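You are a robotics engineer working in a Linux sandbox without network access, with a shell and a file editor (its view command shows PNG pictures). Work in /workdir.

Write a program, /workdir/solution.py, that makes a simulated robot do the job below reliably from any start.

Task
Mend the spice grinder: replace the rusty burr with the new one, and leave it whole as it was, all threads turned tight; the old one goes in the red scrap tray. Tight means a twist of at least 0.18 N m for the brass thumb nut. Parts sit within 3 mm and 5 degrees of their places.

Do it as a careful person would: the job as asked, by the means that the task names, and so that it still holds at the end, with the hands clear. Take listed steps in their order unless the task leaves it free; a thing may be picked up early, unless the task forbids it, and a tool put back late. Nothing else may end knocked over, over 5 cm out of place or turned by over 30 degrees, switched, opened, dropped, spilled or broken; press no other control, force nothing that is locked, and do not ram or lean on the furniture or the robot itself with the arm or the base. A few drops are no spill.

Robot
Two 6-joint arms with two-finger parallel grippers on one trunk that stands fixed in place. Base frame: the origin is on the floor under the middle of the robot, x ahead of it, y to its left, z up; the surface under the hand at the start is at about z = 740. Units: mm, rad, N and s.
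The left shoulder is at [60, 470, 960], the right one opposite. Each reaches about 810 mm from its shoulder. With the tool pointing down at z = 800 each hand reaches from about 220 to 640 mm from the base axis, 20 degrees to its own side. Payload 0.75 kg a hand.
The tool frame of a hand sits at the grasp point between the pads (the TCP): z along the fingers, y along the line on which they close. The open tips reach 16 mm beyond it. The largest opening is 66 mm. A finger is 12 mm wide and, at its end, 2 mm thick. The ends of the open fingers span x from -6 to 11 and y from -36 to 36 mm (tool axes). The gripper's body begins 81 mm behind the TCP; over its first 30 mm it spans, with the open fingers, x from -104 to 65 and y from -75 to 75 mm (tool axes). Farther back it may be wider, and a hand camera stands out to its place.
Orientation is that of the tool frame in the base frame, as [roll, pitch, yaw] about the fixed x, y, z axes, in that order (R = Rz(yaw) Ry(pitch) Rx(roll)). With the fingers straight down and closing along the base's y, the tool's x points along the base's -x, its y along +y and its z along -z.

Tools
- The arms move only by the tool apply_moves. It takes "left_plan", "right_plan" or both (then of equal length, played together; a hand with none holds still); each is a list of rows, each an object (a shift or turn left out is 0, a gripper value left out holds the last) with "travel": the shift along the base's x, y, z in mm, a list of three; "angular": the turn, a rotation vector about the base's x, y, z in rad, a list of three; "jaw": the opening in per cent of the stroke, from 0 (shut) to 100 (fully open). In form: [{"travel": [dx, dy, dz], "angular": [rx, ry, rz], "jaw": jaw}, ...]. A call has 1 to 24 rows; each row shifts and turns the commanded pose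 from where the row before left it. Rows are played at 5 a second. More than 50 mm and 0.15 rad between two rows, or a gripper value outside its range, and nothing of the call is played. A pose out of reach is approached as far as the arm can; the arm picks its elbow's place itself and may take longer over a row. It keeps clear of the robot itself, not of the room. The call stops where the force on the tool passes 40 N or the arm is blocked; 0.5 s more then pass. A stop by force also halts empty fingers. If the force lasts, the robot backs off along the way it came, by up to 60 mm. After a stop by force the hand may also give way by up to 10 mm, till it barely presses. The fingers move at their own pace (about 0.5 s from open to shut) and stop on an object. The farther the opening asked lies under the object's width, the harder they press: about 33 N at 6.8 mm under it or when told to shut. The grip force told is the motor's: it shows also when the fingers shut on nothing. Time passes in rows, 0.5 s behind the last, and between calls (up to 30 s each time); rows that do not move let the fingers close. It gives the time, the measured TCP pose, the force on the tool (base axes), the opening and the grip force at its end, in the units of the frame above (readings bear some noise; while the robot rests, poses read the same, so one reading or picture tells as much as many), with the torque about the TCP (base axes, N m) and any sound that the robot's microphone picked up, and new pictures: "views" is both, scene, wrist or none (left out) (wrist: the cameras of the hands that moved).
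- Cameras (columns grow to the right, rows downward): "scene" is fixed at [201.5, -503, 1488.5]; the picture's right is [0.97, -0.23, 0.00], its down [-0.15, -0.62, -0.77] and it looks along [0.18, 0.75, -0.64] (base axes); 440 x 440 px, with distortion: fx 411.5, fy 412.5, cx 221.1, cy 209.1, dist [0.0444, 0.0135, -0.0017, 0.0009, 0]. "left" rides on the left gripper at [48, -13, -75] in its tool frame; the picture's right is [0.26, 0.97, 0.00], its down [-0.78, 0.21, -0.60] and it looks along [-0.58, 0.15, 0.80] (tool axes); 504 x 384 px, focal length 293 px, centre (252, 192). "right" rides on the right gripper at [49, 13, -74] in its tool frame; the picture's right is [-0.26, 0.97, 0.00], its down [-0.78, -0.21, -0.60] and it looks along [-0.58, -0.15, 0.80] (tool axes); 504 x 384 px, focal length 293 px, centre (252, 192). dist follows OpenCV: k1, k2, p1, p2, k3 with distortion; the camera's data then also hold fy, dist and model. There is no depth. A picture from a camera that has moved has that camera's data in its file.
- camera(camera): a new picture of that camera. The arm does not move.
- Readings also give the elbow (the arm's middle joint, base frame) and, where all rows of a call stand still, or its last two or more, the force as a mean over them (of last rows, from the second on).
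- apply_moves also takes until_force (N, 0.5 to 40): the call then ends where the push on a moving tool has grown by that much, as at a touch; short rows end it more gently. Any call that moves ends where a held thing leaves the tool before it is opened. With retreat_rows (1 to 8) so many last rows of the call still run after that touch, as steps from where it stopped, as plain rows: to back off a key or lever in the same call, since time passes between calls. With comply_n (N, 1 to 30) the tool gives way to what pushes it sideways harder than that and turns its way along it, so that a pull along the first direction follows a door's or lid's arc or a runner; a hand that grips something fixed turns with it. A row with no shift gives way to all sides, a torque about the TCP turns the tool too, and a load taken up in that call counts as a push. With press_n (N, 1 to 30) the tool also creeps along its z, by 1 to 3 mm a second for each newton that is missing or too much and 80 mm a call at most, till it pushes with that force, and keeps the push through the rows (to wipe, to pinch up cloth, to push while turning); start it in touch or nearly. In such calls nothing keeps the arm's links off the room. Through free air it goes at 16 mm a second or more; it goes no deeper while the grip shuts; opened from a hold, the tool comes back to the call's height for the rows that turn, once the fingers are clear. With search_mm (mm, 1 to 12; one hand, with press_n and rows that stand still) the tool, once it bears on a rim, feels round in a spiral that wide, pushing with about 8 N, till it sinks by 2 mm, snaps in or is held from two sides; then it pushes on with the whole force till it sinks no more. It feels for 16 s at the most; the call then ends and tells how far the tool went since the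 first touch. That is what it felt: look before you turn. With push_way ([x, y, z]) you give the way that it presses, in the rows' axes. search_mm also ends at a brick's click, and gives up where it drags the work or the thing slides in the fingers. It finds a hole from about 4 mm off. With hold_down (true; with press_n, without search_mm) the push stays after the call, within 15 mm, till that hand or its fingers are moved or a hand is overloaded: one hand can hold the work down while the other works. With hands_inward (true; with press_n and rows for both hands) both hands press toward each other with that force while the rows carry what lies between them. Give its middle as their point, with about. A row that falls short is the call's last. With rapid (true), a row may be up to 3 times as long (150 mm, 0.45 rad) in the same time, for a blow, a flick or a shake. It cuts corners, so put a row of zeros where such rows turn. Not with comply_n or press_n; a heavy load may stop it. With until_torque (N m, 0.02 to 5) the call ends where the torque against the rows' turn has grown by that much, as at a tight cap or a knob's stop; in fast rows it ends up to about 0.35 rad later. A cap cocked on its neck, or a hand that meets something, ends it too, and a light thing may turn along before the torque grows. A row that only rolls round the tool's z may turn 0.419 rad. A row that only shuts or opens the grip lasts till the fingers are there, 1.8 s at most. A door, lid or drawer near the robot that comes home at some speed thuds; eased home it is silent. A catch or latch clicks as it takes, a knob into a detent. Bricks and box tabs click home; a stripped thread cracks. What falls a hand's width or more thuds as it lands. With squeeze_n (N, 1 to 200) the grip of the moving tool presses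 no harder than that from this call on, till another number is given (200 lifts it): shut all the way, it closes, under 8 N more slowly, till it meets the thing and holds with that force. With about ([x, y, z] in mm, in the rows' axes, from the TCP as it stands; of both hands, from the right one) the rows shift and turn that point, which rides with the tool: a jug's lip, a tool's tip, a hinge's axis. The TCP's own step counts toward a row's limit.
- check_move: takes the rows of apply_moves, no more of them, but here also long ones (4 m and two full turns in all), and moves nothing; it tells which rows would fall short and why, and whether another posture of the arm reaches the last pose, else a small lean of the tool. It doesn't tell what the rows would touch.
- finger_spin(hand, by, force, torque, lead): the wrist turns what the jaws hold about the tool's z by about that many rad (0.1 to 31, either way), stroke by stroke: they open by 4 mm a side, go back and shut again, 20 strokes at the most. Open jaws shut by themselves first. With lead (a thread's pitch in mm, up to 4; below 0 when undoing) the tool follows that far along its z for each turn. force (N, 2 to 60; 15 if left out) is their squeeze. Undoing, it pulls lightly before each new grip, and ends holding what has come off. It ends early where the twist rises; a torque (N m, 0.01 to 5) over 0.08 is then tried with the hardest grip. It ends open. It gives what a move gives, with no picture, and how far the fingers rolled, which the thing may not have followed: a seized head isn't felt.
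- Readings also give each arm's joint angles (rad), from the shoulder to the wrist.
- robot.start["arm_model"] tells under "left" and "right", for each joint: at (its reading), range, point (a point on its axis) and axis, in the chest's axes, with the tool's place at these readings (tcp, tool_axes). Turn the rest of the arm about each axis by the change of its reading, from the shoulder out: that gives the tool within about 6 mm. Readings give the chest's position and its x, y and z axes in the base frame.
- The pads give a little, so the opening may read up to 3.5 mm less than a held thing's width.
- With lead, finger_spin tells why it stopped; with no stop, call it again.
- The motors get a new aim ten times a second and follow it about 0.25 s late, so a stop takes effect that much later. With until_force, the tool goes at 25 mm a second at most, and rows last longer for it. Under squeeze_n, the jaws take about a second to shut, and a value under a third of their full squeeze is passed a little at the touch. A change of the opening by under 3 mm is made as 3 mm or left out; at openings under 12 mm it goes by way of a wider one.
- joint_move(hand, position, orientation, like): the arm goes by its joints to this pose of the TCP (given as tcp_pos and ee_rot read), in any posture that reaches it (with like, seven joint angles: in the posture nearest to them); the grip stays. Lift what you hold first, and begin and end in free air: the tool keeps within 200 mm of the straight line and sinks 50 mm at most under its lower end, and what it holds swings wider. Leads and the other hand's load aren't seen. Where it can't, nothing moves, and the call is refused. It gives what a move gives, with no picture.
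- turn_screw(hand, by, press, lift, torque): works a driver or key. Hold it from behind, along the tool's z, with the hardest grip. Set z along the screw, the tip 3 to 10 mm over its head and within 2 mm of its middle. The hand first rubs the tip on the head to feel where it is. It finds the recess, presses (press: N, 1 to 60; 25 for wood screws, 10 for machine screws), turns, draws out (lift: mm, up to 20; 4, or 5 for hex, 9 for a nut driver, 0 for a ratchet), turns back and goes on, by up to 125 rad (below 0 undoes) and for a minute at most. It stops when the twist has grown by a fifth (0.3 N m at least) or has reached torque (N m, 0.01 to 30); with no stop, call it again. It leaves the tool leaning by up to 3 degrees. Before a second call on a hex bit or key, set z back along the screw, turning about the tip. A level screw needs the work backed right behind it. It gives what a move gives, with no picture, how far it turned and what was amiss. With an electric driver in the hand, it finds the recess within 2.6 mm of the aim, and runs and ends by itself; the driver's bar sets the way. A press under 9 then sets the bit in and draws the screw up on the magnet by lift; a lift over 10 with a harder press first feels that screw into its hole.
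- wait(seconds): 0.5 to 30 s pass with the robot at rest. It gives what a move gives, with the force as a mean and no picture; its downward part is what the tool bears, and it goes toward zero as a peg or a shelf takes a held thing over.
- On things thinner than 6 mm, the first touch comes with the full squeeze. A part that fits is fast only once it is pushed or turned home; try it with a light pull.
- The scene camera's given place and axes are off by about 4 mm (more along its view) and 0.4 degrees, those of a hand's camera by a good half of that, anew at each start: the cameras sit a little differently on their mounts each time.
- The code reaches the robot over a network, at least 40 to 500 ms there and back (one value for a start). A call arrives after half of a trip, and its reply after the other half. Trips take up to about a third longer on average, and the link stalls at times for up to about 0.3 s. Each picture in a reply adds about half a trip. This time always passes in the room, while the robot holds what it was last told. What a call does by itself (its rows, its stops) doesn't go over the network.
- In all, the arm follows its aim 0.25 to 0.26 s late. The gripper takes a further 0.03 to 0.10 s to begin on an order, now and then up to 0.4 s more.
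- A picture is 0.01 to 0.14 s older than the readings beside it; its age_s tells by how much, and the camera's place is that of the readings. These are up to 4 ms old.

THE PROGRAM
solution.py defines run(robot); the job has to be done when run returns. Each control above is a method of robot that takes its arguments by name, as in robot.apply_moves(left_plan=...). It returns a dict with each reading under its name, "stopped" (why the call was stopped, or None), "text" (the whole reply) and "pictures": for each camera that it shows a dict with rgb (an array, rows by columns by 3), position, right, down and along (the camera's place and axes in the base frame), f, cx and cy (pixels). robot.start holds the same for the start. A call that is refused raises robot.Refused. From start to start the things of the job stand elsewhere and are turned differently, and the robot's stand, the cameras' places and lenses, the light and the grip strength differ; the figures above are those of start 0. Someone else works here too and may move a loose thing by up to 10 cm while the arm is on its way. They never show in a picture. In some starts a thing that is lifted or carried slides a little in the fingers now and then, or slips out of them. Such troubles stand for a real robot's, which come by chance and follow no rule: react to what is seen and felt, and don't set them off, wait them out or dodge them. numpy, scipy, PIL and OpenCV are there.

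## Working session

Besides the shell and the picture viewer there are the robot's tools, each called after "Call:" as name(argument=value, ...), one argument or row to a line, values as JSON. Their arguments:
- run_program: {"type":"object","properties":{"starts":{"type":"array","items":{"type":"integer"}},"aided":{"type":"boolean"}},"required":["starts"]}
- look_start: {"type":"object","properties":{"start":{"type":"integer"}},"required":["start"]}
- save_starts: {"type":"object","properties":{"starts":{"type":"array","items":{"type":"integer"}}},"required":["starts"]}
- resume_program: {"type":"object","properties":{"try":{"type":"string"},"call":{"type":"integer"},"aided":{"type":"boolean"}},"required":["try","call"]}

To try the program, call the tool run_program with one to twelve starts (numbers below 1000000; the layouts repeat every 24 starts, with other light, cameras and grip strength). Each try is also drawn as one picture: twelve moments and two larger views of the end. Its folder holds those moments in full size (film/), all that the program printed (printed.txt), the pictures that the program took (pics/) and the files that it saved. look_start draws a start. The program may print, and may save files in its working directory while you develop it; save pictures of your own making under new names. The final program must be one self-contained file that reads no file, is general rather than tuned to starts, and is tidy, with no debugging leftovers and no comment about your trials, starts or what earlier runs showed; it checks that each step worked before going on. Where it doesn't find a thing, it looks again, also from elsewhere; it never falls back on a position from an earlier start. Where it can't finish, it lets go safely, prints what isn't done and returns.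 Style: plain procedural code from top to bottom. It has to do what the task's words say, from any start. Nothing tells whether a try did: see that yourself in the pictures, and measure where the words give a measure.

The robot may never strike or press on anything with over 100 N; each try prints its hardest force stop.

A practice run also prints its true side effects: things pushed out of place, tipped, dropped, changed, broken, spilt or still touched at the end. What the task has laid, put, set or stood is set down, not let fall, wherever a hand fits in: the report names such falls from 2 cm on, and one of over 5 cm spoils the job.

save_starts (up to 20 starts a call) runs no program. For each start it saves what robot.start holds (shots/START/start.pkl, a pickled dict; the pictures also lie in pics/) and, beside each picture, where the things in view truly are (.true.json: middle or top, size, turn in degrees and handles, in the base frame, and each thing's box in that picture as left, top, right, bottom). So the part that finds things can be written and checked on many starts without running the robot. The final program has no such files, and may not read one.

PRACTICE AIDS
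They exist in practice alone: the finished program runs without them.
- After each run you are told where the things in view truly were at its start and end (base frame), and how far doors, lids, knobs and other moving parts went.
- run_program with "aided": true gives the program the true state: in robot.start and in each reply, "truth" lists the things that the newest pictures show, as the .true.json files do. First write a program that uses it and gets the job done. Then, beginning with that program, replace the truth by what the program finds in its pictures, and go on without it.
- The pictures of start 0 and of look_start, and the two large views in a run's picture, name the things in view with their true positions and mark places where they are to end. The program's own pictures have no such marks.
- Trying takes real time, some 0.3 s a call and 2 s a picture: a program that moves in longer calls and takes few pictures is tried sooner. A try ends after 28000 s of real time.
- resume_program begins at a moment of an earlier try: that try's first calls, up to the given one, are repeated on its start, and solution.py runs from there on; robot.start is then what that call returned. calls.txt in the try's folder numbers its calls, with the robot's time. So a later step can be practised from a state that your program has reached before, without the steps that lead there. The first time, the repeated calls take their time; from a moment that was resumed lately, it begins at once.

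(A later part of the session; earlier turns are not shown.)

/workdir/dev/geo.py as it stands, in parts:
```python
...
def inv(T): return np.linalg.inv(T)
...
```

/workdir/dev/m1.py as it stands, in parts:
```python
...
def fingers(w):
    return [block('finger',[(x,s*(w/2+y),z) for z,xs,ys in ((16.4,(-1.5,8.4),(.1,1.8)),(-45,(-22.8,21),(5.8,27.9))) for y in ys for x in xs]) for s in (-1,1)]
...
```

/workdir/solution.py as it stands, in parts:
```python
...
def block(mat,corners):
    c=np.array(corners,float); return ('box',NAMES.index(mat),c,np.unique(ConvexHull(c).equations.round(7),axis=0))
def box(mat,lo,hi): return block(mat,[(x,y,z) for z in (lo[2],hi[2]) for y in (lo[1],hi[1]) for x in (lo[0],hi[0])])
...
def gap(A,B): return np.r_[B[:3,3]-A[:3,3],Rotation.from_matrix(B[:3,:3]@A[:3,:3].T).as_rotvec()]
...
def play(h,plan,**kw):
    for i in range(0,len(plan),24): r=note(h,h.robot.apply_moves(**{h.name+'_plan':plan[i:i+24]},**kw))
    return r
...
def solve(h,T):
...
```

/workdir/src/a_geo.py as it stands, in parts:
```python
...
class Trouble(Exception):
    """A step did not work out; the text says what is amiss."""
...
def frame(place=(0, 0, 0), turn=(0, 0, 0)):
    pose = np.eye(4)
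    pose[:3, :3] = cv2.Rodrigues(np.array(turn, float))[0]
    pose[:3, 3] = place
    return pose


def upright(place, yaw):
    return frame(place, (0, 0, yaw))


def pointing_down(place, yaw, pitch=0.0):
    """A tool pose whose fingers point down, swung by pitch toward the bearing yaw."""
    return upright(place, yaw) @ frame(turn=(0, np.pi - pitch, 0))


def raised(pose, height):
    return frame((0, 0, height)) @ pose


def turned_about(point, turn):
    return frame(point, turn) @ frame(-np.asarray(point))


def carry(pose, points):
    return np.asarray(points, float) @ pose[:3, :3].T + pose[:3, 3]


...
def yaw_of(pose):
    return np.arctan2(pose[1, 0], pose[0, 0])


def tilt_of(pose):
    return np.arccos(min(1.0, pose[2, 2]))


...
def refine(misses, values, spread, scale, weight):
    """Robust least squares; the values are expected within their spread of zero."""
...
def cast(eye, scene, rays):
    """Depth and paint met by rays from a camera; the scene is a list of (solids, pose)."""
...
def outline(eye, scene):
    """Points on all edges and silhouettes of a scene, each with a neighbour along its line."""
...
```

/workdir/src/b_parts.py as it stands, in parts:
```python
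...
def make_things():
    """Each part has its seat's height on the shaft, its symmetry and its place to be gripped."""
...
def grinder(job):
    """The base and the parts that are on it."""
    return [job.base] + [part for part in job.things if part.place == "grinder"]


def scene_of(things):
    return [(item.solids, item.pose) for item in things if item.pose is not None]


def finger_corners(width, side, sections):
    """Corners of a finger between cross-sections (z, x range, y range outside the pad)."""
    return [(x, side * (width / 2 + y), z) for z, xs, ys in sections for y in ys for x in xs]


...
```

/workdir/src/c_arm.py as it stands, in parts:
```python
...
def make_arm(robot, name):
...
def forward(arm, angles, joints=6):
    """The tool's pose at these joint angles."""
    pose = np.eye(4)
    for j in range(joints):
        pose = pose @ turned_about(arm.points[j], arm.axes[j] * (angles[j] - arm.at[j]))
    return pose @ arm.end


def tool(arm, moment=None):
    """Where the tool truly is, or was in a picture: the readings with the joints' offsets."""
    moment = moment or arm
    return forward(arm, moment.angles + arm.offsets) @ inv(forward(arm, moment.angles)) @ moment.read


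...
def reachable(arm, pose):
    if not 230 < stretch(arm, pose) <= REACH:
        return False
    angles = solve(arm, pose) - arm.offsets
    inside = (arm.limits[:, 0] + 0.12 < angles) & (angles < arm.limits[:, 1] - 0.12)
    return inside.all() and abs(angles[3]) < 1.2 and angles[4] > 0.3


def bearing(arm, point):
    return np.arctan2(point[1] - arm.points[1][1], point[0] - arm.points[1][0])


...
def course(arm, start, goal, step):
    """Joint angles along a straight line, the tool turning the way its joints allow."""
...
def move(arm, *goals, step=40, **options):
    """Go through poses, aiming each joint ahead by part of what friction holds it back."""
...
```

```bash
cd /workdir/src; cat > d_see.py <<'E'
# ---------------------------------------------------------------- pictures

def look(arm):
    picture = arm.robot.camera(camera=arm.name)["pictures"][arm.name]
    return view_of(arm, picture)


def view_of(arm, picture):
    view = SimpleNamespace(arm=arm, angles=arm.angles, read=arm.read, width=arm.width,
                           rgb=np.array(picture["rgb"], np.float32)[..., :3], focal=picture["f"],
                           centre=np.array([picture["cx"], picture["cy"]]) - 0.5)
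    view.size = np.array(view.rgb.shape[1::-1])
    place_camera(view)
    return view


def camera_on(arm):
    return frame(arm.mount[:3], arm.mount[3:]) @ arm.camera


def place_camera(view):
    """Set the camera's pose, and mask what the fingers hide, by the arm's present calibration."""
    view.eye = camera_on(view.arm)
    covered = np.zeros(view.rgb.shape[:2], np.uint8)
    for side, sections in product((-1, 1), FINGER_COVERS):
        corners = pixels(view, finger_corners(view.width, side, sections))
        cv2.fillConvexPoly(covered, cv2.convexHull(corners.round().astype(np.int32)), 1)
    view.mask = cv2.dilate(covered, np.ones((9, 9))) > 0
    view.eye = tool(view.arm, view) @ view.eye


def pixels(view, points):
    local = carry(inv(view.eye), points)
    return view.focal * local[..., :2] / np.maximum(local[..., 2:], 1e-3) + view.centre


def rays(view, spots):
    flat = (np.asarray(spots, float) - view.centre) / view.focal
    return np.concatenate([flat, np.ones(flat.shape[:-1] + (1,))], -1)


def on_level(view, spot, height):
    """The point at a given height that a pixel shows."""
    way = view.eye[:3, :3] @ rays(view, spot)
    return view.eye[:3, 3] + way * (height - view.eye[2, 3]) / min(way[2], -0.05)


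def in_sight(view, spots):
    """Which pixels lie in the picture and are not hidden by the fingers."""
    inside = ((spots > 4) & (spots < view.size - 5)).all(-1)
    column, row = np.where(inside[..., None], spots, 0).round().astype(int).T
    return inside & ~view.mask[row, column].T


def find_edges(view, scene, others, reach):
    """Look across each visible edge of a scene's model for the step in colour it should make."""
    points, beside = outline(view.eye, scene)
    spots = pixels(view, points)
    along = pixels(view, beside) - spots
    along /= norm(along, axis=1)[:, None] + 1e-12
    across = along[:, ::-1] * (-1, 1)
    depth = carry(inv(view.eye), points)[:, 2]
    keep = np.flatnonzero(in_sight(view, spots))

    offsets = np.array([-2, -0.25, 0.25, 2])[:, None, None]
    probes = rays(view, spots[keep] + offsets * across[keep]).reshape(-1, 3)
    met, paint = (a.reshape(4, -1) for a in cast(view.eye, scene + others, probes))
    step = COLOURS[paint[2]] - COLOURS[paint[1]]
    plain = np.flatnonzero((norm(step, axis=1) > 40) & (abs(met[1:3].min(0) - depth[keep]) < 7)
                           & (paint[0] == paint[1]) & (paint[2] == paint[3]))
    plain = plain[np.unique(spots[keep[plain]] // 3, axis=0, return_index=True)[1]]
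    if len(plain) < 8:
        return None
    keep, step = keep[plain], step[plain]
    points, spots, along, across = points[keep], spots[keep], along[keep], across[keep]

    shifts = np.arange(-reach - 2, reach + 2.1, 0.5)
    profile = 0
    for aside in (-1, 0, 1):
        grid = (spots + aside * along)[:, None] + shifts[:, None] * across[:, None]
        colours = cv2.remap(view.rgb, grid.astype(np.float32), None, cv2.INTER_LINEAR,
                            borderMode=cv2.BORDER_REPLICATE)
        profile = profile + (colours * step[:, None]).sum(2) / (3 * norm(step, axis=1)[:, None])
    slope = 2 * gaussian_filter1d(profile, 1.4, axis=1, order=1, mode="nearest")
    before, middle, after, shifts = slope[:, :-2], slope[:, 1:-1], slope[:, 2:], shifts[1:-1]
    peaks = (middle >= before) & (middle > after) & (abs(shifts) <= reach)
    merit = np.where(peaks, middle * np.exp(-0.5 * (shifts / reach) ** 2), 0)
    best = np.arange(len(merit)), merit.argmax(1)
    curve = np.minimum(before - 2 * middle + after, -1e-6)
    shift = (shifts + 0.25 * (before - after) / curve)[best]
    shift += 0.3 * np.sign(step.sum(1))         # blur moves an edge toward its darker side
    found = (merit[best] > 0) & (middle[best] > np.maximum(3, 0.06 * norm(step, axis=1)))
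    if found.sum() < 8:
        return None
    return SimpleNamespace(points=points[found], across=across[found], sought=len(found),
                           spots=(spots + shift[:, None] * across)[found])


def misses(view, edges, motion):
    """By how many pixels the model's edges, moved so, miss those found in the picture."""
    return ((pixels(view, carry(motion, edges.points)) - edges.spots) * edges.across).sum(1)


def fit(view, scene, others, pivot, spread, reaches=(8, 5, 3, 2)):
    """The motion that lays a scene on the picture, and the share of its edges that then agree.

    The spread bounds the shift along, and the turn about, the axes of the pivot's frame.
    """
    def motion(values):
        return pivot @ frame(values[:3], values[3:]) @ inv(pivot)

    values = np.zeros(6)
    for reach in reaches:
        moved = motion(values)
        edges = find_edges(view, [(solids, moved @ pose) for solids, pose in scene], others, reach)
        if not edges:
            return np.eye(4), 0.0
        edges.points = carry(inv(moved), edges.points)
        values = refine(lambda v: misses(view, edges, motion(v)), values, np.array(spread, float),
                        reach / 4, 70 / len(edges.points))
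    return motion(values), (abs(misses(view, edges, motion(values))) < 1.2).sum() / edges.sought


def match(view, scene, middle, span):
    """Slide a drawing of a scene over the picture by up to span pixels.

    Gives the level shift of its middle that fits best, and the correlation there.
    """
    spots = pixels(view, outline(view.eye, scene)[0])
    low = np.maximum(spots.min(0) - 10, -span)
    high = np.minimum(spots.max(0) + 10, view.size + span)
    if (high - low < 10).any():
        return np.eye(4), 0.0
    grain = int((high - low).max() // 80) + 1
    low, high, span = (low // grain).astype(int), (high // grain).astype(int), int(span / grain) + 1
    grid = np.stack(np.meshgrid(*map(np.arange, low, high)), -1)
    depth, paint = cast(view.eye, scene, rays(view, (grid.reshape(-1, 2) + 0.5) * grain - 0.5))
    drawing = cv2.GaussianBlur(COLOURS[paint].reshape(*grid.shape[:2], 3), (3, 3), 0)
    zone = np.isfinite(depth).reshape(grid.shape[:2]).astype(np.float32)
    zone = cv2.dilate(zone, np.ones((7, 7)))[..., None] * np.ones(3, np.float32)

    width, height = view.size // grain
    both = np.dstack([view.rgb, ~view.mask])[:height * grain, :width * grain].astype(np.float32)
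    both = cv2.resize(both, (width, height), interpolation=cv2.INTER_AREA)
    both = np.pad(both, ((3 * span,) * 2, (3 * span,) * 2, (0, 0)))
    both = both[low[1] + 2 * span:high[1] + 4 * span, low[0] + 2 * span:high[0] + 4 * span]
    seen = both[..., 3:] * np.ones(3, np.float32)
    picture, drawing = both[..., :3] - COLOURS[0] * 0.7, drawing - COLOURS[0] * 0.7

    def total(image, kernel):
        return cv2.matchTemplate(image * seen, kernel * zone, cv2.TM_CCORR).astype(float)

    count = total(1, 1) + 1
    ours, theirs = total(picture, 1), total(1, drawing)
    spreads = (total(picture ** 2, 1) - ours ** 2 / count) * (total(1, drawing ** 2) - theirs ** 2 / count)
    score = (total(picture, drawing) - ours * theirs / count) / np.sqrt(np.maximum(spreads, 1e6))
    score *= np.clip(count / count.max(), 0, 1) ** 0.3
    best = np.unravel_index(score.argmax(), score.shape)
    spot = pixels(view, middle) + grain * (np.array(best[::-1]) - span)
    return frame(on_level(view, spot, middle[2]) - middle), score[best]


E
```

```text
(no output)
```

```bash
cd /workdir/src; cat > e_plan.py <<'E'
# ---------------------------------------------------------------- keeping clear of things

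PAD = np.array([2.5, 0, 7.5])       # the point of the tool at which the pads best hold a part


def corners_of(item, pose):
    return carry(pose, list(product(*zip(item.low, item.high))))


def obstacles(job, but=()):
    boxes = [(item.pose, item.low, item.high) for item in job.things
             if item.pose is not None and item.place != "hand"
             and not any(item is other for other in but)]
    if job.base.pose is not None and not any(job.base is other for other in but):
        boxes.append((job.base.pose, np.array([-6, -6, 100]), np.array([6, 6, STUD_TOP])))
    return boxes


def distance(points, boxes):
    """How far each point lies from the nearest box."""
    far = np.full(len(points), 1e3)
    for pose, low, high in boxes:
        local = carry(inv(pose), points)
        far = np.minimum(far, norm(local - np.clip(local, low, high), axis=1))
    return far


def clearance(arm, pose, width, boxes):
    """The least gap between the boxes and the fingers, gripper and forearm, taken as balls."""
    balls = [(x, side * (width / 2 + y), z, radius) for side in (-1, 1) for x, y, z, radius
             in ((3, 1, 12, 5), (2, 4, -2, 9), (0, 9, -20, 14), (0, 17, -45, 20))]
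    balls += [(x, y, -96, 17) for x in np.linspace(-89, 50, 7) for y in np.linspace(-60, 60, 6)]
    balls += [(*arm.camera[:3, 3], 24), (0, 0, -140, 50), (0, 0, -WRIST, 50)]
    balls = np.array(balls)
    points = carry(pose, balls[:, :3])
    elbow = carry(forward(arm, solve(arm, pose), 2) @ inv(arm.end), arm.points[2])
    points = np.vstack([points, np.linspace(points[-1], elbow, 8)])
    gaps = np.minimum(distance(points, boxes), points[:, 2] - TABLE + 10 * (points[:, 2] < 1e3))
    return (gaps - np.r_[balls[:, 3], [35] * 8]).min()


def travel(job, arm, goal):
    """Go up no higher than need be, across, and down to the goal."""
    start, boxes = tool(arm), obstacles(job)
    for height in max(start[2, 3], goal[2, 3]) + np.arange(0, 400, 20):
        ends = [raised(pose, height - pose[2, 3]) for pose in (start, goal)]
        poses = [forward(arm, angles) for angles in course(arm, *ends, 25)][:-1]
        gaps = [clearance(arm, pose, arm.width, boxes) for pose in poses]
        if arm.held:
            bulk = np.linspace(arm.held.low, arm.held.high, 5)
            bulk = list(product(bulk[:, 0], bulk[:, 1], [0]))
            gaps += [distance(carry(pose @ arm.grip, bulk), boxes).min() - 5 for pose in poses]
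        if min(gaps) > 12 or height > TABLE + 340:
            break
    stops = [end for end, pose in zip(ends, (start, goal)) if end[2, 3] > pose[2, 3] + 5]
    move(arm, *stops, goal)
    if arm.stopped:
        raise Trouble(f"the {arm.name} arm was stopped on its way")


def outlook(arm, swing=0.0, radius=300.0):
    """A high pose from which the hand's camera overlooks a sector of the table."""
    way = -arm.side * swing
    place = arm.points[1][:2] + radius * np.array([np.cos(way), np.sin(way)])
    return pointing_down((*place, TABLE + 480 - 0.3 * radius), way, -0.17 * (radius < 400))


def use(job, arm):
    """Clear the other arm out of the way of this one."""
    for other in job.arms:
        if other is not arm and norm(gap(tool(other), outlook(other))[:3]) > 40:
            travel(job, other, outlook(other))


def viewpoint(job, arm, point, near, swing=0.0, roll=0.0, pitch=0.0):
    """A pose from which the camera sees a point, as near and as steep as reach allows."""
    for away, more in product((near, near + 70, near + 140, near + 220), (0, 0.2, 0.4, 0.6, 0.8)):
        pose = pointing_down(point, bearing(arm, point) + swing, max(pitch, more))
        pose = pose @ frame(turn=(0, 0, roll)) @ frame((0.17 * away, 0, -away))
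        if reachable(arm, pose) and clearance(arm, pose, STROKE, obstacles(job)) > 30:
            return pose
    return None


E
cat > f_find.py <<'E'
# ---------------------------------------------------------------- finding things

def middle_of(item):
    return carry(item.pose, (item.low + item.high) / 2 + (0, 0, 70 * (item.name == "grinder")))


def group_of(job, item):
    return grinder(job) if item is job.base else [item]


def shift_group(group, motion):
    for item in group:
        item.pose = motion @ item.pose


def rest_of(job, group):
    return scene_of(item for item in job.things if not any(item is one for one in group))


def stand(job, item, place, yaw):
    """Take a thing to stand upright on the table at this place."""
    pose = upright((place[0], place[1], TABLE), yaw)
    if item.pose is None:
        for part in group_of(job, item):
            part.pose = raised(np.eye(4), 0 if part is item else part.seat)
    shift_group(group_of(job, item), pose @ inv(item.pose))


def best_match(job, view, item, span):
    """Try a standing thing at all its turns; give the motion that matches best, and how well."""
    scene, middle = scene_of(group_of(job, item)), middle_of(item)
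    tries = []
    for yaw in np.arange(0, 2 * np.pi / (item.folds or 24) - 0.01, np.pi / 12):
        turn = turned_about(middle, (0, 0, yaw))
        shift, score = match(view, [(solids, turn @ pose) for solids, pose in scene], middle, span)
        tries.append((shift @ turn, score))
    return max(tries, key=lambda one: one[1])


def locate(job, view, item, wide=False):
    """Correct a standing thing's pose from a picture; tell whether it was seen for sure."""
    group, middle = group_of(job, item), middle_of(item)
    stand(job, item, item.pose[:3, 3], yaw_of(item.pose))
    spread = (20, 20, 1, 0.005, 0.005, 0.3)
    tries = []
    for sweep in (False, True):
        start = best_match(job, view, item, 120 if wide else 50)[0] if sweep else np.eye(4)
        scene = [(solids, start @ pose) for solids, pose in scene_of(group)]
        motion, share = fit(view, scene, rest_of(job, group), frame(carry(start, middle)), spread)
        tries.append((motion @ start, share))
        if share > 0.6 and not wide:
            break
    motion, share = max(tries, key=lambda one: one[1])
    if share > 0.4:
        shift_group(group, motion)
    return share > 0.4


def level_map(view, points):
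    """The picture's colours at points of the room, and which of them are in sight."""
    spots = pixels(view, points)
    return cv2.remap(view.rgb, spots.astype(np.float32), None, cv2.INTER_LINEAR), in_sight(view, spots)


def tints(view):
    """Masks of a picture by kind of colour, judged against the table's own colour."""
    smooth = cv2.GaussianBlur(view.rgb, (3, 3), 0) + 4
    red, green, blue = cv2.split(smooth)
    yellow = (green > 1.25 * blue) & (green > 0.7 * red) & (green < 1.1 * red) & (green > 70)
    usual = np.median(smooth[yellow], axis=0) if yellow.sum() > 500 else COLOURS[0]
    red, green, blue = cv2.split((smooth / usual).astype(np.float32))
    warmth, blueness = red / green, 2 * blue / (red + green)
    grey = (usual[0] + usual[1]) / (2 * usual[2])
    masks = {
        "table": (abs(warmth - 1) < 0.17) & (abs(green - 1) < 0.42) & (blueness > 0.65)
        & (blueness < 0.45 + 0.55 * grey),
        "red": warmth > 2.4, "copper": warmth > 1.45, "iron": (green < 0.5) & (warmth < 1.3),
        "brass": (blueness < 0.65) & (warmth < 1.6),
        "steel": (blueness > 0.3 + 0.7 * grey) & (green > 0.4),
    }
    return {name: mask & ~view.mask for name, mask in masks.items()}


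def table_grid():
    return np.stack(np.meshgrid(np.arange(100, 760, 5.0), np.arange(-800, 800, 5.0), [TABLE],
                                indexing="ij"), -1)[:, :, 0]


def map_room(job, views):
    """For each spot of the table, how far the nearest spot lies that was not seen to be bare."""
    grid = table_grid()
    bare = np.zeros(grid.shape[:2], np.uint8)
    for view in views:
        spots = pixels(view, grid).astype(np.float32)
        bare |= cv2.remap(tints(view)["table"].astype(np.uint8), spots, None, cv2.INTER_NEAREST)
    bare = cv2.morphologyEx(bare, cv2.MORPH_CLOSE, np.ones((4, 4)))
    job.room = 5 * cv2.distanceTransform(np.pad(bare, 1), cv2.DIST_L2, 5)[1:-1, 1:-1]


def room_at(job, points):
    index = np.round((np.asarray(points)[..., :2] - table_grid()[0, 0, :2]) / 5).astype(int)
    index = np.clip(index, 0, np.array(job.room.shape) - 1)
    return job.room[index[..., 0], index[..., 1]]


def sightings(job, views, item):
    """Poses at which the pictures may show a thing, the likeliest first."""
    size = (item.high - item.low)[:2].prod() ** 0.5
    found = []
    stand(job, item, (0, 0), 0)
    height = middle_of(item)[2]
    for view in views:
        masks = tints(view)
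        blobs = cv2.morphologyEx(masks[item.tint].astype(np.uint8), cv2.MORPH_OPEN, np.ones((2, 2)))
        blobs = cv2.morphologyEx(blobs, cv2.MORPH_CLOSE, np.ones((5, 5)))
        _, _, shapes, centres = cv2.connectedComponentsWithStats(blobs)
        for (left, top, width, tall, area), centre in zip(shapes[1:], centres[1:]):
            place = on_level(view, centre, height)
            across = size * view.focal / carry(inv(view.eye), place)[2]
            around = masks["table"][max(top - 8, 0):top + tall + 8, max(left - 8, 0):left + width + 8]
            if (0.04 < area / across ** 2 < 2 and 180 < place[0] < 700 and abs(place[1]) < 750
                    and around.sum() > 2 * (width + tall)):
                stand(job, item, place, 0)
                shift_group(group_of(job, item), frame(place - middle_of(item)))
                motion, score = best_match(job, view, item, 0.3 * across + 4)
                found.append((score, motion @ item.pose))
    poses = []
    for score, pose in sorted(found, key=lambda one: -one[0]):
        if score > 0.3 and all(norm(gap(pose, other)[:3]) > 40 for other in poses):
            poses.append(pose)
    return poses


def survey(job, round_):
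    """Overlook the table with both hands, from other places in each round."""
    views = []
    for arm in job.arms:
        use(job, arm)
        radius = (300, 440, 370)[round_ % 3]
        for swing in ((1.05, 0.52, 0), (1.15, 0.8, 0.45, 0.05), (1.25, 0.9, 0.3, -0.3))[round_ % 3]:
            travel(job, arm, outlook(arm, swing, radius))
            views.append(steady_look(arm))
    return views


def steady_look(arm):
    play(arm, [{}])
    return look(arm)


def nearest_arm(job, point):
    return min(job.arms, key=lambda arm: norm(np.asarray(point)[:2] - arm.points[1][:2]))


def inspect(job, item):
    """Look at a thing from near by; tell whether it is there."""
    arm = nearest_arm(job, item.pose[:3, 3])
    use(job, arm)
    for swing in (0, 0.6, -0.6):
        pose = viewpoint(job, arm, middle_of(item), 60 + norm(item.high) * 0.9, swing)
        if pose is not None:
            travel(job, arm, pose)
            return locate(job, steady_look(arm), item, wide=True)
    return False


def search(job, item, views=()):
    """Find a thing in the given pictures, or else in new ones."""
    for round_ in range(4):
        for pose in sightings(job, views, item)[:3]:
            stand(job, item, pose[:3, 3], yaw_of(pose))
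            if inspect(job, item):
                return
        for part in group_of(job, item):
            part.pose = None
        if round_ < 3:
            views = survey(job, round_ + 1)
    raise Trouble(f"the {item.name} was not found")


# ---------------------------------------------------------------- gauging the arms

def gauge_camera(arm, views):
    """Find where the camera sits from the outline of the open fingers."""
    view = SimpleNamespace(**vars(views[0]))
    view.rgb = np.sort([one.rgb for one in views], axis=0)[-1]
    view.eye, view.mask = arm.camera, np.zeros_like(view.mask)
    fingers = [block("black", finger_corners(view.width, side, FINGER)) for side in (-1, 1)]
    shift = np.zeros(3)
    for reach in (18, 10, 5, 3):
        edges = find_edges(view, [(fingers, frame(shift))], [], reach)
        if edges:
            edges.points = edges.points - shift
            plain = edges.points[:, 2] > np.where(edges.points[:, 0] > 3, -20, -40)
            shift = refine(lambda v: misses(view, edges, frame(v))[plain], shift, np.full(3, 3.0),
                           reach / 6, 1.0)
    arm.mount[:3] = arm.seen_mount = -shift


def gauge_arms(job, views):
    """Fit the joints' offsets, the cameras' mounts and the grinder's pose to views of it."""
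    def apply(values):
        for arm, own in zip(job.arms, values[3:].reshape(2, 12)):
            arm.offsets, arm.mount = own[:6], own[6:] + np.r_[arm.seen_mount, 0, 0, 0]
        for view in views:
            view.eye = tool(view.arm, view) @ camera_on(view.arm)
        return anchor @ upright((*values[:2], 0), values[2])

    def all_misses(values):
        pose = apply(values)
        return np.concatenate([misses(view, view.edges, pose) for view in views])

    anchor = upright((*job.base.pose[:2, 3], TABLE), yaw_of(job.base.pose))
    values = np.concatenate([np.zeros(3)] + [np.r_[arm.offsets, arm.mount - np.r_[arm.seen_mount, 0, 0, 0]]
                                             for arm in job.arms])
    spread = np.r_[50, 50, 0.5, ([0.02, 0.008, 0.008, 0.04, 0.03, 0.05] + [0.5] * 3 + [0.004] * 3) * 2]
    for scale in (20, 3, 1):
        values = refine(all_misses, values, spread, scale, 0.05)
    shift_group(grinder(job), apply(values) @ inv(job.base.pose))
    return np.median(abs(all_misses(values)))


def calibrate(job):
    """Look at the grinder from several sides with both hands, and gauge the arms on it."""
    views = []
    job.main = nearest_arm(job, job.base.pose[:3, 3])
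    for arm in sorted(job.arms, key=lambda one: one is job.main):
        use(job, arm)
        sides = [(0, -1.4, 0), (0.7, 0, 0.5), (-0.7, 0, 0.5), (0, 1.4, 0)]
        if arm is job.main:
            sides = [(0, -2.3, 0), (0.8, 0, 0.6), (0, 0, 0), (-0.8, 0, 0.6), (0, 1.2, 0), (0, 2.3, 0)]
        for swing, roll, pitch in sides:
            pose = viewpoint(job, arm, middle_of(job.base), 150, swing, roll, pitch)
            if pose is None:
                continue
            travel(job, arm, pose)
            view = steady_look(arm)
            scene, middle = scene_of(grinder(job)), middle_of(job.base)
            shift = match(view, scene, middle, 70)[0]
            motion, share = fit(view, [(solids, shift @ at) for solids, at in scene], [],
                                frame(carry(shift, middle)), (30, 30, 30, 0.1, 0.1, 0.2), (12, 8, 5, 3, 2))
            if share > 0.4:
                motion = motion @ shift
                view.edges = find_edges(view, [(solids, motion @ at) for solids, at in scene], [], 2)
                view.edges.points = carry(inv(motion @ job.base.pose), view.edges.points)
                views.append(view)
                miss = gauge_arms(job, views)
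    if sum(view.arm is job.main for view in views) < 4 or miss > 1.5:
        raise Trouble("the arms could not be gauged on the grinder")


def get_bearings(job):
    views = survey(job, 0)
    for arm in job.arms:
        gauge_camera(arm, [view for view in views if view.arm is arm])
    for view in views:
        place_camera(view)
    search(job, job.base, views)
    calibrate(job)
    for view in views:
        place_camera(view)
    map_room(job, views)
    for item in (job.new, job.tray):
        search(job, item, views)


E
cat > z_dev.py <<'E'
# ================= dev harness
import pickle, time, traceback, os
np.set_printoptions(precision=1, suppress=True, linewidth=200)
DEV = SimpleNamespace(calls=0, job=None, views=[], t0=time.time(), truth={}, t=0, quiet=False)
class Rec:
    def __init__(s, r): s.r = r; s.start = r.start; s.Refused = r.Refused
    def __getattr__(s, n):
        def f(**k):
            r = getattr(s.r, n)(**k); DEV.calls += 1; DEV.last = r; DEV.kw = k; DEV.t = r.get('t', DEV.t)
            for t in r.get('truth', []): DEV.truth[t['name']] = t
            if r.get('stopped'): print('   STOP', DEV.calls, r['stopped'])
            for l in r['text'].split('\n'):
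                if 'sound' in l or 'microph' in l or 'heard' in l or 'short' in l: print('   TEXT', DEV.calls, l)
            return r
        return f
_take = take_readings
def take_readings(arm, reply):
    _take(arm, reply)
    if DEV.job is not None and not DEV.quiet:
        T = tool(arm); s = ''
        if arm.held and DEV.job.base.pose is not None:
            P = inv(DEV.job.base.pose) @ arm.held.pose
            if norm(P[:2, 3]) < 30: s = f'rel {P[:3, 3]} {np.degrees(gap(np.eye(4), P)[3:])}'
        print(f'{DEV.calls:4d} {DEV.t:6.1f} {arm.name[0]} {T[:3, 3]} q5 {arm.angles[5]:.2f} w {arm.width} F {arm.force} M {(arm.moment*100).round().astype(int)}', s)
_view_of = view_of
def view_of(arm, picture):
    v = _view_of(arm, picture); v.call = DEV.calls
    j = DEV.job
    DEV.views.append(dict(view=v, call=DEV.calls, fits=[], truth=dict(DEV.truth), things={t.name: (None if t.pose is None else t.pose.copy(), t.place) for t in j.things}, offsets=arm.offsets.copy(), mount=arm.mount.copy()))
    return v
_fit = fit
def fit(view, scene, others, pivot, spread, *a, **k):
    m, share = _fit(view, scene, others, pivot, spread, *a, **k)
    name = [t.name for t in DEV.job.things if t.solids is scene[0][0]]
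    d = inv(pivot) @ m @ pivot
    print(f'       fit call {view.call} {name} share {share:.2f} moved {d[:3, 3]} {np.degrees(gap(np.eye(4), d)[3:])}')
    for v in DEV.views:
        if v['view'] is view: v['fits'].append(dict(scene=scene, others=others, motion=m, share=share, eye=view.eye.copy(), pivot=pivot, spread=spread, name=name))
    return m, share
def strip(job):
    rs = [a.robot for a in job.arms]
    for a in job.arms: a.robot = None
    return rs
def snapshot(job, name):
    rs = strip(job); pickle.dump(job, open(f'state_{DEV.calls}.pkl', 'wb'))
    for a, r in zip(job.arms, rs): a.robot = r
    print(f'== {name}: call {DEV.calls} t {DEV.t} real {time.time()-DEV.t0:.0f} cpu {time.process_time():.0f}')
    for t in job.things:
        if t.pose is not None: print('     ', t.name, t.place, t.pose[:3, 3], f'yaw {np.degrees(yaw_of(t.pose)):.1f} tilt {np.degrees(tilt_of(t.pose)):.1f}')
    for a in job.arms: print('     ', a.name, np.degrees(a.offsets), a.mount[:3], np.degrees(a.mount[3:]))
def truth(*names):
    for n, t in DEV.truth.items():
        if 'centre' in t and any(k in n for k in names): print('       T', n, t['centre'], t['yaw'], t['tilt'], t['foot_top_z'])
def dump():
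    if DEV.job is None: return
    strip(DEV.job)
    for v in DEV.views: v['view'].rgb = v['view'].rgb.astype(np.uint8)
    pickle.dump(DEV.views, open('views.pkl', 'wb'))
def fresh(robot):
    job = make_things(); job.arms = [make_arm(robot, n) for n in ('left', 'right')]; DEV.job = job
    return job
def load(robot, path):
    job = pickle.load(open(path, 'rb')); DEV.calls = int(path.split('_')[-1][:-4]); new = make_things()
    for a, b in zip(job.things, new.things):
        vars(a).update({k: v for k, v in vars(b).items() if k not in ('pose', 'place')})
    for a in job.arms: a.robot = robot
    DEV.job = job
    return job
def dev_run(robot, body):
    try: body(Rec(robot))
    except Exception: print(traceback.format_exc())
    dump()
E
cat > x1.py <<'E'
def body(robot):
    job = fresh(robot); get_bearings(job); snapshot(job, 'bearings'); pickle.dump(job.room, open('room.pkl', 'wb'))
def run(robot): dev_run(robot, body)
E
cat > build.sh <<'E'
#!/bin/bash
cd /workdir/src; cat [a-y]_*.py > lib.py; if [ -n "$1" ]; then cat lib.py z_dev.py "$@" > ../solution.py; else cp lib.py ../solution.py; fi; python3 -m pyflakes ../solution.py 2>/dev/null; python3 -m py_compile ../solution.py
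E
chmod +x build.sh; ./build.sh x1.py
cat > /tmp/t.py <<'E'
import pickle,time,json
exec(open('/workdir/solution.py').read())
class R:
    Refused=Exception
    def __init__(s,st): s.start=st
for i in (0,3,7):
    s=pickle.load(open(f'../shots/{i}/start.pkl','rb')); job=fresh(R(s)); DEV.quiet=True
    V=[view_of(a,s['pictures'][a.name]) for a in job.arms]
    for a,v in zip(job.arms,V): gauge_camera(a,[v]); print(a.mount)
    for it in (job.base,job.new,job.tray):
        t=time.time(); print(it.name,[(p[:2,3],round(np.degrees(yaw_of(p)))) for p in sightings(job,V,it)],time.time()-t)
    map_room(job,V)
    for a in job.arms: print([reachable(a,outlook(a,s,r)) for s in (0,1.2) for r in (300,370,440)])
E
python3 /tmp/t.py
```

```text
[-3.2 -0.3  0.2  0.   0.   0. ]
[-4.   0.6 -1.1  0.   0.   0. ]
grinder [(array([369.6,  93.3]), -135)] 1.8591129779815674
new burr [(array([580. , 250.8]), 30)] 0.19303655624389648
scrap tray [(array([514.2,  15. ]), 90)] 0.407393217086792
[np.True_, np.True_, np.True_, np.True_, np.True_, np.True_]
[np.True_, np.True_, np.True_, np.True_, np.True_, np.True_]
[ 1.6 -0.3 -0.4  0.   0.   0. ]
[ 0.2 -2.  -4.6  0.   0.   0. ]
grinder [] 0.014945507049560547
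new burr [] 0.01734781265258789
scrap tray [] 0.016799211502075195
[np.True_, np.True_, np.True_, np.True_, np.True_, np.True_]
[np.True_, np.True_, np.True_, np.True_, np.True_, np.True_]
[ 0.  -2.4 -2.1  0.   0.   0. ]
[ 3.  -2.8 -1.6  0.   0.   0. ]
grinder [(array([409.2, 194.2]), 120), (array([318.8, -71.2]), -45)] 1.8418397903442383
new burr [(array([294.9,  20.7]), 0)] 0.30515217781066895
scrap tray [(array([363.5, -98.8]), 30), (array([384.2, -30.8]), 30), (array([488.3, 166.2]), 60)] 0.46377086639404297
[np.True_, np.True_, np.True_, np.True_, np.True_, np.True_]
[np.True_, np.True_, np.True_, np.True_, np.True_, np.True_]
```

Call:
run_program(
  starts=[0,1,2,3,4,5,6,7,8,9,10,11],
  aided=true,
)

```text
start 0: the program ran to its end; ended at 125 s after 63 calls; force stops 0; side effects: none; picture: runs/014_start0/film.png
truly, at the start (base frame, mm): spice grinder base middle [362.0, 90.0, 838.0], turned -132.0 degrees; new burr middle [557.0, 253.0, 758.0], turned 128.0 degrees; copper hopper middle [362.0, 90.0, 876.0], turned -132.0 degrees; grinder crank middle [333.0, 58.0, 933.0], turned -132.0 degrees; brass thumb nut middle [362.0, 90.0, 934.0], turned -132.0 degrees; rusty burr middle [362.0, 90.0, 858.0], turned -132.0 degrees; scrap top [544.0, 2.0, 744.0], turned 86.0 degrees; red scrap tray middle [544.0, 2.0, 755.0], turned 86.0 degrees
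truly, at the end (base frame, mm): spice grinder base middle [362.0, 90.0, 838.0], turned -132.0 degrees; new burr middle [557.0, 253.0, 758.0], turned 128.0 degrees; copper hopper middle [362.0, 90.0, 876.0], turned -132.0 degrees; grinder crank middle [333.0, 58.0, 933.0], turned -132.0 degrees; brass thumb nut middle [362.0, 90.0, 934.0], turned -132.0 degrees; rusty burr middle [362.0, 90.0, 858.0], turned -132.0 degrees; scrap top [544.0, 2.0, 744.0], turned 86.0 degrees; red scrap tray middle [544.0, 2.0, 755.0], turned 86.0 degrees; leaflet middle [796.0, 234.0, 873.0], turned -81.0 degrees
8 w 65.9 F [0.7 0.5 1.9] M [7 0 2] 
       fit call 44 ['grinder'] share 0.62 moved [ 0.7 -1.8  1.2] [-0.4 -0.   0.1]
  45   90.3 l [ 343.4  106.3 1004.3] q5 -0.01 w 65.9 F [-1.5  2.4 -1. ] M [ 0 -3  3] 
  46   91.2 l [ 343.3  106.  1004.5] q5 -0.02 w 65.9 F [-2.7  2.5 -1.1] M [-2 -4  0] 
       fit call 47 ['grinder'] share 0.68 moved [ 0.1  0.8 -0.5] [-0.1  0.2  0.2]
  48   96.8 l [371.6 193.9 974.8] q5 -1.56 w 65.9 F [ 0.4 -0.4  0. ] M [ 6  1 -3] 
  49   97.8 l [371.8 193.9 973.6] q5 -1.56 w 65.9 F [-0.8 -0.3  1.5] M [ 5 -3 -1] 
       fit call 50 ['grinder'] share 0.57 moved [ 0.7 -0.6 -0. ] [ 0.2  0.  -0.1]
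  51  102.1 l [ 373.6  109.8 1005.7] q5 -1.28 w 65.9 F [-1.6  2.3 -1.1] M [-2 -1 -3] 
  52  103.0 l [ 374.2  110.2 1006. ] q5 -1.28 w 65.9 F [-2.4  1.9 -1.4] M [-4  1 -1] 
       fit call 53 ['grinder'] share 0.61 moved [-0.6  0.6 -0.5] [ 0.3  0.4 -0.5]
  54  107.5 l [ 383.9   87.1 1009.3] q5 -2.36 w 65.9 F [-2.9  2.6 -1. ] M [ 0 -5  1] 
  55  108.4 l [ 384.    86.8 1009.4] q5 -2.37 w 65.9 F [-2.5  2.8 -1.8] M [-1 -4  4] 
       fit call 56 ['grinder'] share 0.57 moved [-0.1  0.3 -0.2] [0.1 0.1 0.1]
  57  116.0 l [ 514.7  235.3 1008.4] q5 -0.36 w 65.9 F [-4.6  2.1 -1. ] M [-4  1  0] 
  58  118.5 l [533.4 261.  859. ] q5 -0.01 w 65.9 F [ 0.5 -0.6  0.7] M [ 2  3 -4] 
  59  119.4 l [533.4 260.8 857.7] q5 -0.01 w 65.9 F [-0.2 -0.3  1.6] M [ 3  2 -1] 
       fit call 60 ['new burr'] share 1.00 moved [-0.1 -0.5 -0.4] [0.  0.  8.8]
       fit call 60 ['new burr'] share 1.00 moved [ 0.1  0.8 -0.4] [0.  0.  8.7]
  61  123.4 l [479.8  56.4 950.9] q5 -0.02 w 65.9 F [-2.9  2.9 -0.2] M [10  0  0] 
  62  124.3 l [480.6  55.6 950.7] q5 -0.02 w 65.9 F [-1.9  3.9 -1.8] M [-3  0  0] 
       fit call 63 ['scrap tray'] share 0.81 moved [ 8.7 -1.9 -0.8] [-0.   0.1 -3.6]
       fit call 63 ['scrap tray'] share 0.81 moved [ 0.9 -3.7 -0.8] [-0.   0.1 -3.6]
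== bearings: call 63 t 124.3 real 155 cpu 20
      grinder table [358.4  89.  740. ] yaw -132.1 tilt 0.0
      rusty burr grinder [358.4  89.  840. ] yaw -132.1 tilt 0.0
      new burr table [552.6 252.5 739.6] yaw 38.8 tilt 0.0
      hopper grinder [358.4  89.  840. ] yaw -132.1 tilt 0.0
      crank grinder [358.4  89.  912. ] yaw -132.1 tilt 0.0
      thumb nut grinder [358.4  89.  924. ] yaw -132.1 tilt 0.0
      scrap tray table [542.2   1.5 739.2] yaw 86.4 tilt 0.1
      left [-1.  -0.4  0.6  2.6  0.6  1.1] [-3.2 -0.3 -0.2] [-0.1 -0.1 -0. ]
      right [ 0.9  0.3  0.1 -2.7  0.3  1.7] [-4.1  0.8 -1.2] [0.  0.1 0. ]

start 1: the program ran to its end; ended at 148 s after 64 calls; force stops 0; side effects: none; picture: runs/014_start1/film.png
truly, at the start (base frame, mm): spice grinder base middle [425.0, 40.0, 838.0], turned -70.0 degrees; new burr middle [347.0, -268.0, 758.0], turned -156.0 degrees; copper hopper middle [425.0, 40.0, 876.0], turned -70.0 degrees; grinder crank middle [440.0, -1.0, 933.0], turned -70.0 degrees; brass thumb nut middle [425.0, 40.0, 934.0], turned -70.0 degrees; rusty burr middle [425.0, 40.0, 858.0], turned -70.0 degrees; scrap top [527.0, -164.0, 744.0], turned 147.0 degrees; red scrap tray middle [527.0, -164.0, 755.0], turned 147.0 degrees
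truly, at the end (base frame, mm): spice grinder base middle [425.0, 40.0, 838.0], turned -70.0 degrees; new burr middle [347.0, -268.0, 758.0], turned -156.0 degrees; copper hopper middle [425.0, 40.0, 876.0], turned -70.0 degrees; grinder crank middle [440.0, -1.0, 933.0], turned -70.0 degrees; brass thumb nut middle [425.0, 40.0, 934.0], turned -70.0 degrees; rusty burr middle [425.0, 40.0, 858.0], turned -70.0 degrees; scrap top [527.0, -164.0, 744.0], turned 147.0 degrees; red scrap tray middle [527.0, -164.0, 755.0], turned 147.0 degrees; leaflet middle [813.0, 15.0, 873.0], turned -86.0 degrees
2.9] [-1.1  0.7 -0.6]
  45  102.2 l [ 409.    58.  1002.1] q5 0.03 w 65.9 F [ 4.1 -3.9  0.5] M [1 0 3] 
  46  103.3 l [ 409.    58.1 1002.2] q5 0.03 w 65.9 F [ 3.7 -3.7  0.5] M [2 2 5] 
       fit call 47 ['grinder'] share 0.50 moved [-0.8 -0.7  0.4] [-0.4  0.5  0.2]
  48  109.3 l [430.4 148.3 982.4] q5 -1.40 w 65.9 F [ 0.7 -0.7  0.6] M [2 4 3] 
  49  110.4 l [430.2 148.4 981.9] q5 -1.40 w 65.9 F [-0.4 -0.7  1.5] M [ 4  4 -1] 
       fit call 50 ['grinder'] share 0.53 moved [-1.1  0.1 -0.5] [ 0.2  0.5 -0.6]
  51  115.3 l [ 417.8   83.2 1001.5] q5 -1.24 w 65.9 F [-2.1  2.5 -0.8] M [ 1 -2 -3] 
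  52  116.5 l [ 418.2   83.4 1001.7] q5 -1.24 w 65.9 F [-1.8  1.6 -2.2] M [-2  0  1] 
       fit call 53 ['grinder'] share 0.52 moved [-0.  -0.1  0. ] [-0.5 -0.  -0.6]
  54  122.0 l [ 429.8   62.4 1009. ] q5 -2.32 w 65.9 F [-1.6  2.7 -1.2] M [-5 -2  6] 
  55  123.2 l [ 429.7   62.1 1009. ] q5 -2.32 w 65.9 F [-1.9  2.8 -0.4] M [-6  0  4] 
       fit call 56 ['grinder'] share 0.50 moved [-0.4  0.4  0. ] [ 0.1  0.3 -0.5]
  57  131.7 l [ 387.2  323.7 1134.2] q5 -0.68 w 65.9 F [ 2.9 -0.8  1.3] M [-2 -3 -2] 
  58  134.8 l [ 362.1  470.2 1138. ] q5 0.03 w 65.9 F [-0.7  0.3  1.1] M [-2 -1 -5] 
  59  139.3 r [ 326.4 -280.6  858.6] q5 -0.08 w 65.9 F [-0.2 -0.5  0.1] M [-1  1 -1] 
  60  140.4 r [ 326.4 -280.9  857.9] q5 -0.08 w 65.9 F [0.6 0.7 1.6] M [ 0  5 -1] 
       fit call 61 ['new burr'] share 0.84 moved [ 0.4 -0.8 -0.2] [-0.   0.  -6.1]
       fit call 61 ['new burr'] share 0.86 moved [-0.   0.3 -0.2] [-0.   0.  -6.9]
  62  145.6 r [ 507.  -173.5  886.9] q5 -0.07 w 65.9 F [-3.1 -2.1  0.2] M [0 2 5] 
  63  146.8 r [ 507.6 -173.3  887.1] q5 -0.07 w 65.9 F [-2.3 -2.7  0.2] M [ 1 -2  1] 
       fit call 64 ['scrap tray'] share 0.83 moved [ 0.3 -2.  -1.5] [-0.  -0.  -2.1]
       fit call 64 ['scrap tray'] share 0.84 moved [ 2.1  1.7 -1.5] [-0.  -0.  -2.1]
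== bearings: call 64 t 146.8 real 179 cpu 19
      grinder table [423.9  39.9 740. ] yaw -159.6 tilt 0.0
      rusty burr grinder [423.9  39.9 840. ] yaw -159.6 tilt 0.0
      new burr table [ 345.2 -268.   739.8] yaw 23.1 tilt 0.0
      hopper grinder [423.9  39.9 840. ] yaw -159.6 tilt 0.0
      crank grinder [423.9  39.9 912. ] yaw -159.6 tilt 0.0
      thumb nut grinder [423.9  39.9 924. ] yaw -159.6 tilt 0.0
      scrap tray table [ 526.4 -163.   738.5] yaw 147.9 tilt 0.0
      left [ 0.7  0.2 -0.1 -1.7  0.2 -1.4] [-1.7  1.4 -0.1] [-0.3  0.1  0. ]
      right [ 0.5  0.3  0.1 -1.2  0.   4. ] [ 0.7 -1.8  0.2] [0.4 0.1 0. ]

start 2: the program ran to its end; ended at 151 s after 65 calls; force stops 0; side effects: none; picture: runs/014_start2/film.png
truly, at the start (base frame, mm): spice grinder base middle [481.0, 159.0, 838.0], turned -58.0 degrees; new burr middle [299.0, 89.0, 758.0], turned 134.0 degrees; copper hopper middle [481.0, 159.0, 876.0], turned -58.0 degrees; grinder crank middle [504.0, 122.0, 933.0], turned -58.0 degrees; brass thumb nut middle [481.0, 159.0, 934.0], turned -58.0 degrees; rusty burr middle [481.0, 159.0, 858.0], turned -58.0 degrees; scrap top [470.0, -170.0, 744.0], turned -90.0 degrees; red scrap tray middle [470.0, -170.0, 755.0], turned -90.0 degrees
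truly, at the end (base frame, mm): spice grinder base middle [481.0, 159.0, 838.0], turned -58.0 degrees; new burr middle [299.0, 89.0, 758.0], turned 134.0 degrees; copper hopper middle [481.0, 159.0, 876.0], turned -58.0 degrees; grinder crank middle [504.0, 122.0, 933.0], turned -58.0 degrees; brass thumb nut middle [481.0, 159.0, 934.0], turned -58.0 degrees; scrap top [470.0, -170.0, 744.0], turned -90.0 degrees; red scrap tray middle [470.0, -170.0, 755.0], turned -90.0 degrees
share 0.68 moved [-0.7 -1.5  0.9] [-0.5 -0.2 -0.3]
  46  106.8 l [ 455.5  170.8 1008.3] q5 0.06 w 65.9 F [-2.4  1.  -0.3] M [3 1 5] 
  47  107.9 l [ 455.6  170.6 1008.3] q5 0.06 w 65.9 F [-1.3  0.1  0.1] M [5 3 5] 
       fit call 48 ['grinder'] share 0.64 moved [-0.2 -2.   0.2] [ 0.1 -0.6 -0. ]
  49  114.0 l [458.8 266.7 973.8] q5 -1.45 w 65.9 F [-1.2 -0.6  1.5] M [-1  4 -3] 
  50  115.1 l [457.7 266.8 971.9] q5 -1.45 w 65.9 F [-0.5 -0.1  0.9] M [ 1 -1  1] 
       fit call 51 ['grinder'] share 0.64 moved [-0.5  0.2 -1.3] [ 0.1  0.2 -0. ]
  52  119.9 l [ 484.6  182.3 1006.9] q5 -1.20 w 65.9 F [-2.4  1.7 -1.1] M [ 0 -1  1] 
  53  121.0 l [ 485.1  182.6 1007.4] q5 -1.20 w 65.9 F [-3.4  2.1 -1.4] M [-2 -2 -3] 
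       fit call 54 ['grinder'] share 0.67 moved [-0.1 -0.3 -0.2] [-0.   0.3  0.5]
  55  126.1 l [ 501.4  166.5 1007.7] q5 -2.28 w 65.9 F [-4.8  2.5 -1.2] M [-2  0  4] 
  56  127.2 l [ 501.6  166.3 1007.8] q5 -2.29 w 65.9 F [-3.7  2.4 -1.2] M [ 0 -4  2] 
       fit call 57 ['grinder'] share 0.56 moved [ 0.  -0.4  0.5] [-0.3  0.4 -0.1]
  58  135.2 l [ 287.   104.7 1008.3] q5 0.06 w 65.9 F [ 1.4 -2.1 -0.1] M [-2 -3 -4] 
  59  137.1 l [285.1 107.8 863. ] q5 0.08 w 65.9 F [ 0.4  0.8 -0.3] M [ 1  3 -3] 
  60  138.2 l [285.2 107.7 862.2] q5 0.09 w 65.9 F [-0.4  0.6  0.8] M [ 2  4 -5] 
       fit call 61 ['new burr'] share 0.98 moved [-0.5 -0.2 -0.2] [ 0.   0.  12.8]
       fit call 61 ['new burr'] share 0.00 moved [0. 0. 0.] [0. 0. 0.]
  62  144.9 l [ 360.9  463.5 1134. ] q5 0.08 w 65.9 F [-2.   0.4 -1.1] M [-1 -5  6] 
  63  149.3 r [ 439.1 -186.5  889. ] q5 0.01 w 65.9 F [-0.5  0.1  0.5] M [-2  1  0] 
  64  150.4 r [ 439.1 -186.5  888.5] q5 0.01 w 65.9 F [-1.3  0.4  0.9] M [-3  0  3] 
       fit call 65 ['scrap tray'] share 0.83 moved [ 1.6  0.1 -1. ] [0.  0.  0.7]
       fit call 65 ['scrap tray'] share 0.81 moved [-1.3 -0.3 -1.5] [ 0.  -0.   0.2]
== bearings: call 65 t 150.4 real 174 cpu 22
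      grinder table [475.8 159.8 740. ] yaw -57.8 tilt 0.0
      rusty burr grinder [475.8 159.8 840. ] yaw -57.8 tilt 0.0
      new burr table [294.1  87.8 739.8] yaw 42.8 tilt 0.0
      hopper grinder [475.8 159.8 840. ] yaw -57.8 tilt 0.0
      crank grinder [475.8 159.8 912. ] yaw -57.8 tilt 0.0
      thumb nut grinder [475.8 159.8 924. ] yaw -57.8 tilt 0.0
      scrap tray table [ 467.  -170.4  739. ] yaw 90.7 tilt 0.1
      left [-0.8  0.2 -0.2  1.6  2.3 -3.5] [-1.6  0.9  0.3] [0.1 0.  0. ]
      right [ 1.6  0.2  0.2 -3.7  0.  -0.7] [-2.5 -0.4 -1.3] [-0. -0. -0.]

start 3: the program ran to its end; ended at 175 s after 99 calls; force stops 0; side effects: none; picture: runs/014_start3/film.png
truly, at the start (base frame, mm): spice grinder base middle [445.0, 246.0, 838.0], turned -122.0 degrees; new burr middle [630.0, 54.0, 758.0], turned -82.0 degrees; copper hopper middle [445.0, 246.0, 876.0], turned -122.0 degrees; grinder crank middle [422.0, 209.0, 933.0], turned -122.0 degrees; brass thumb nut middle [445.0, 246.0, 934.0], turned -122.0 degrees; rusty burr middle [445.0, 246.0, 858.0], turned -122.0 degrees
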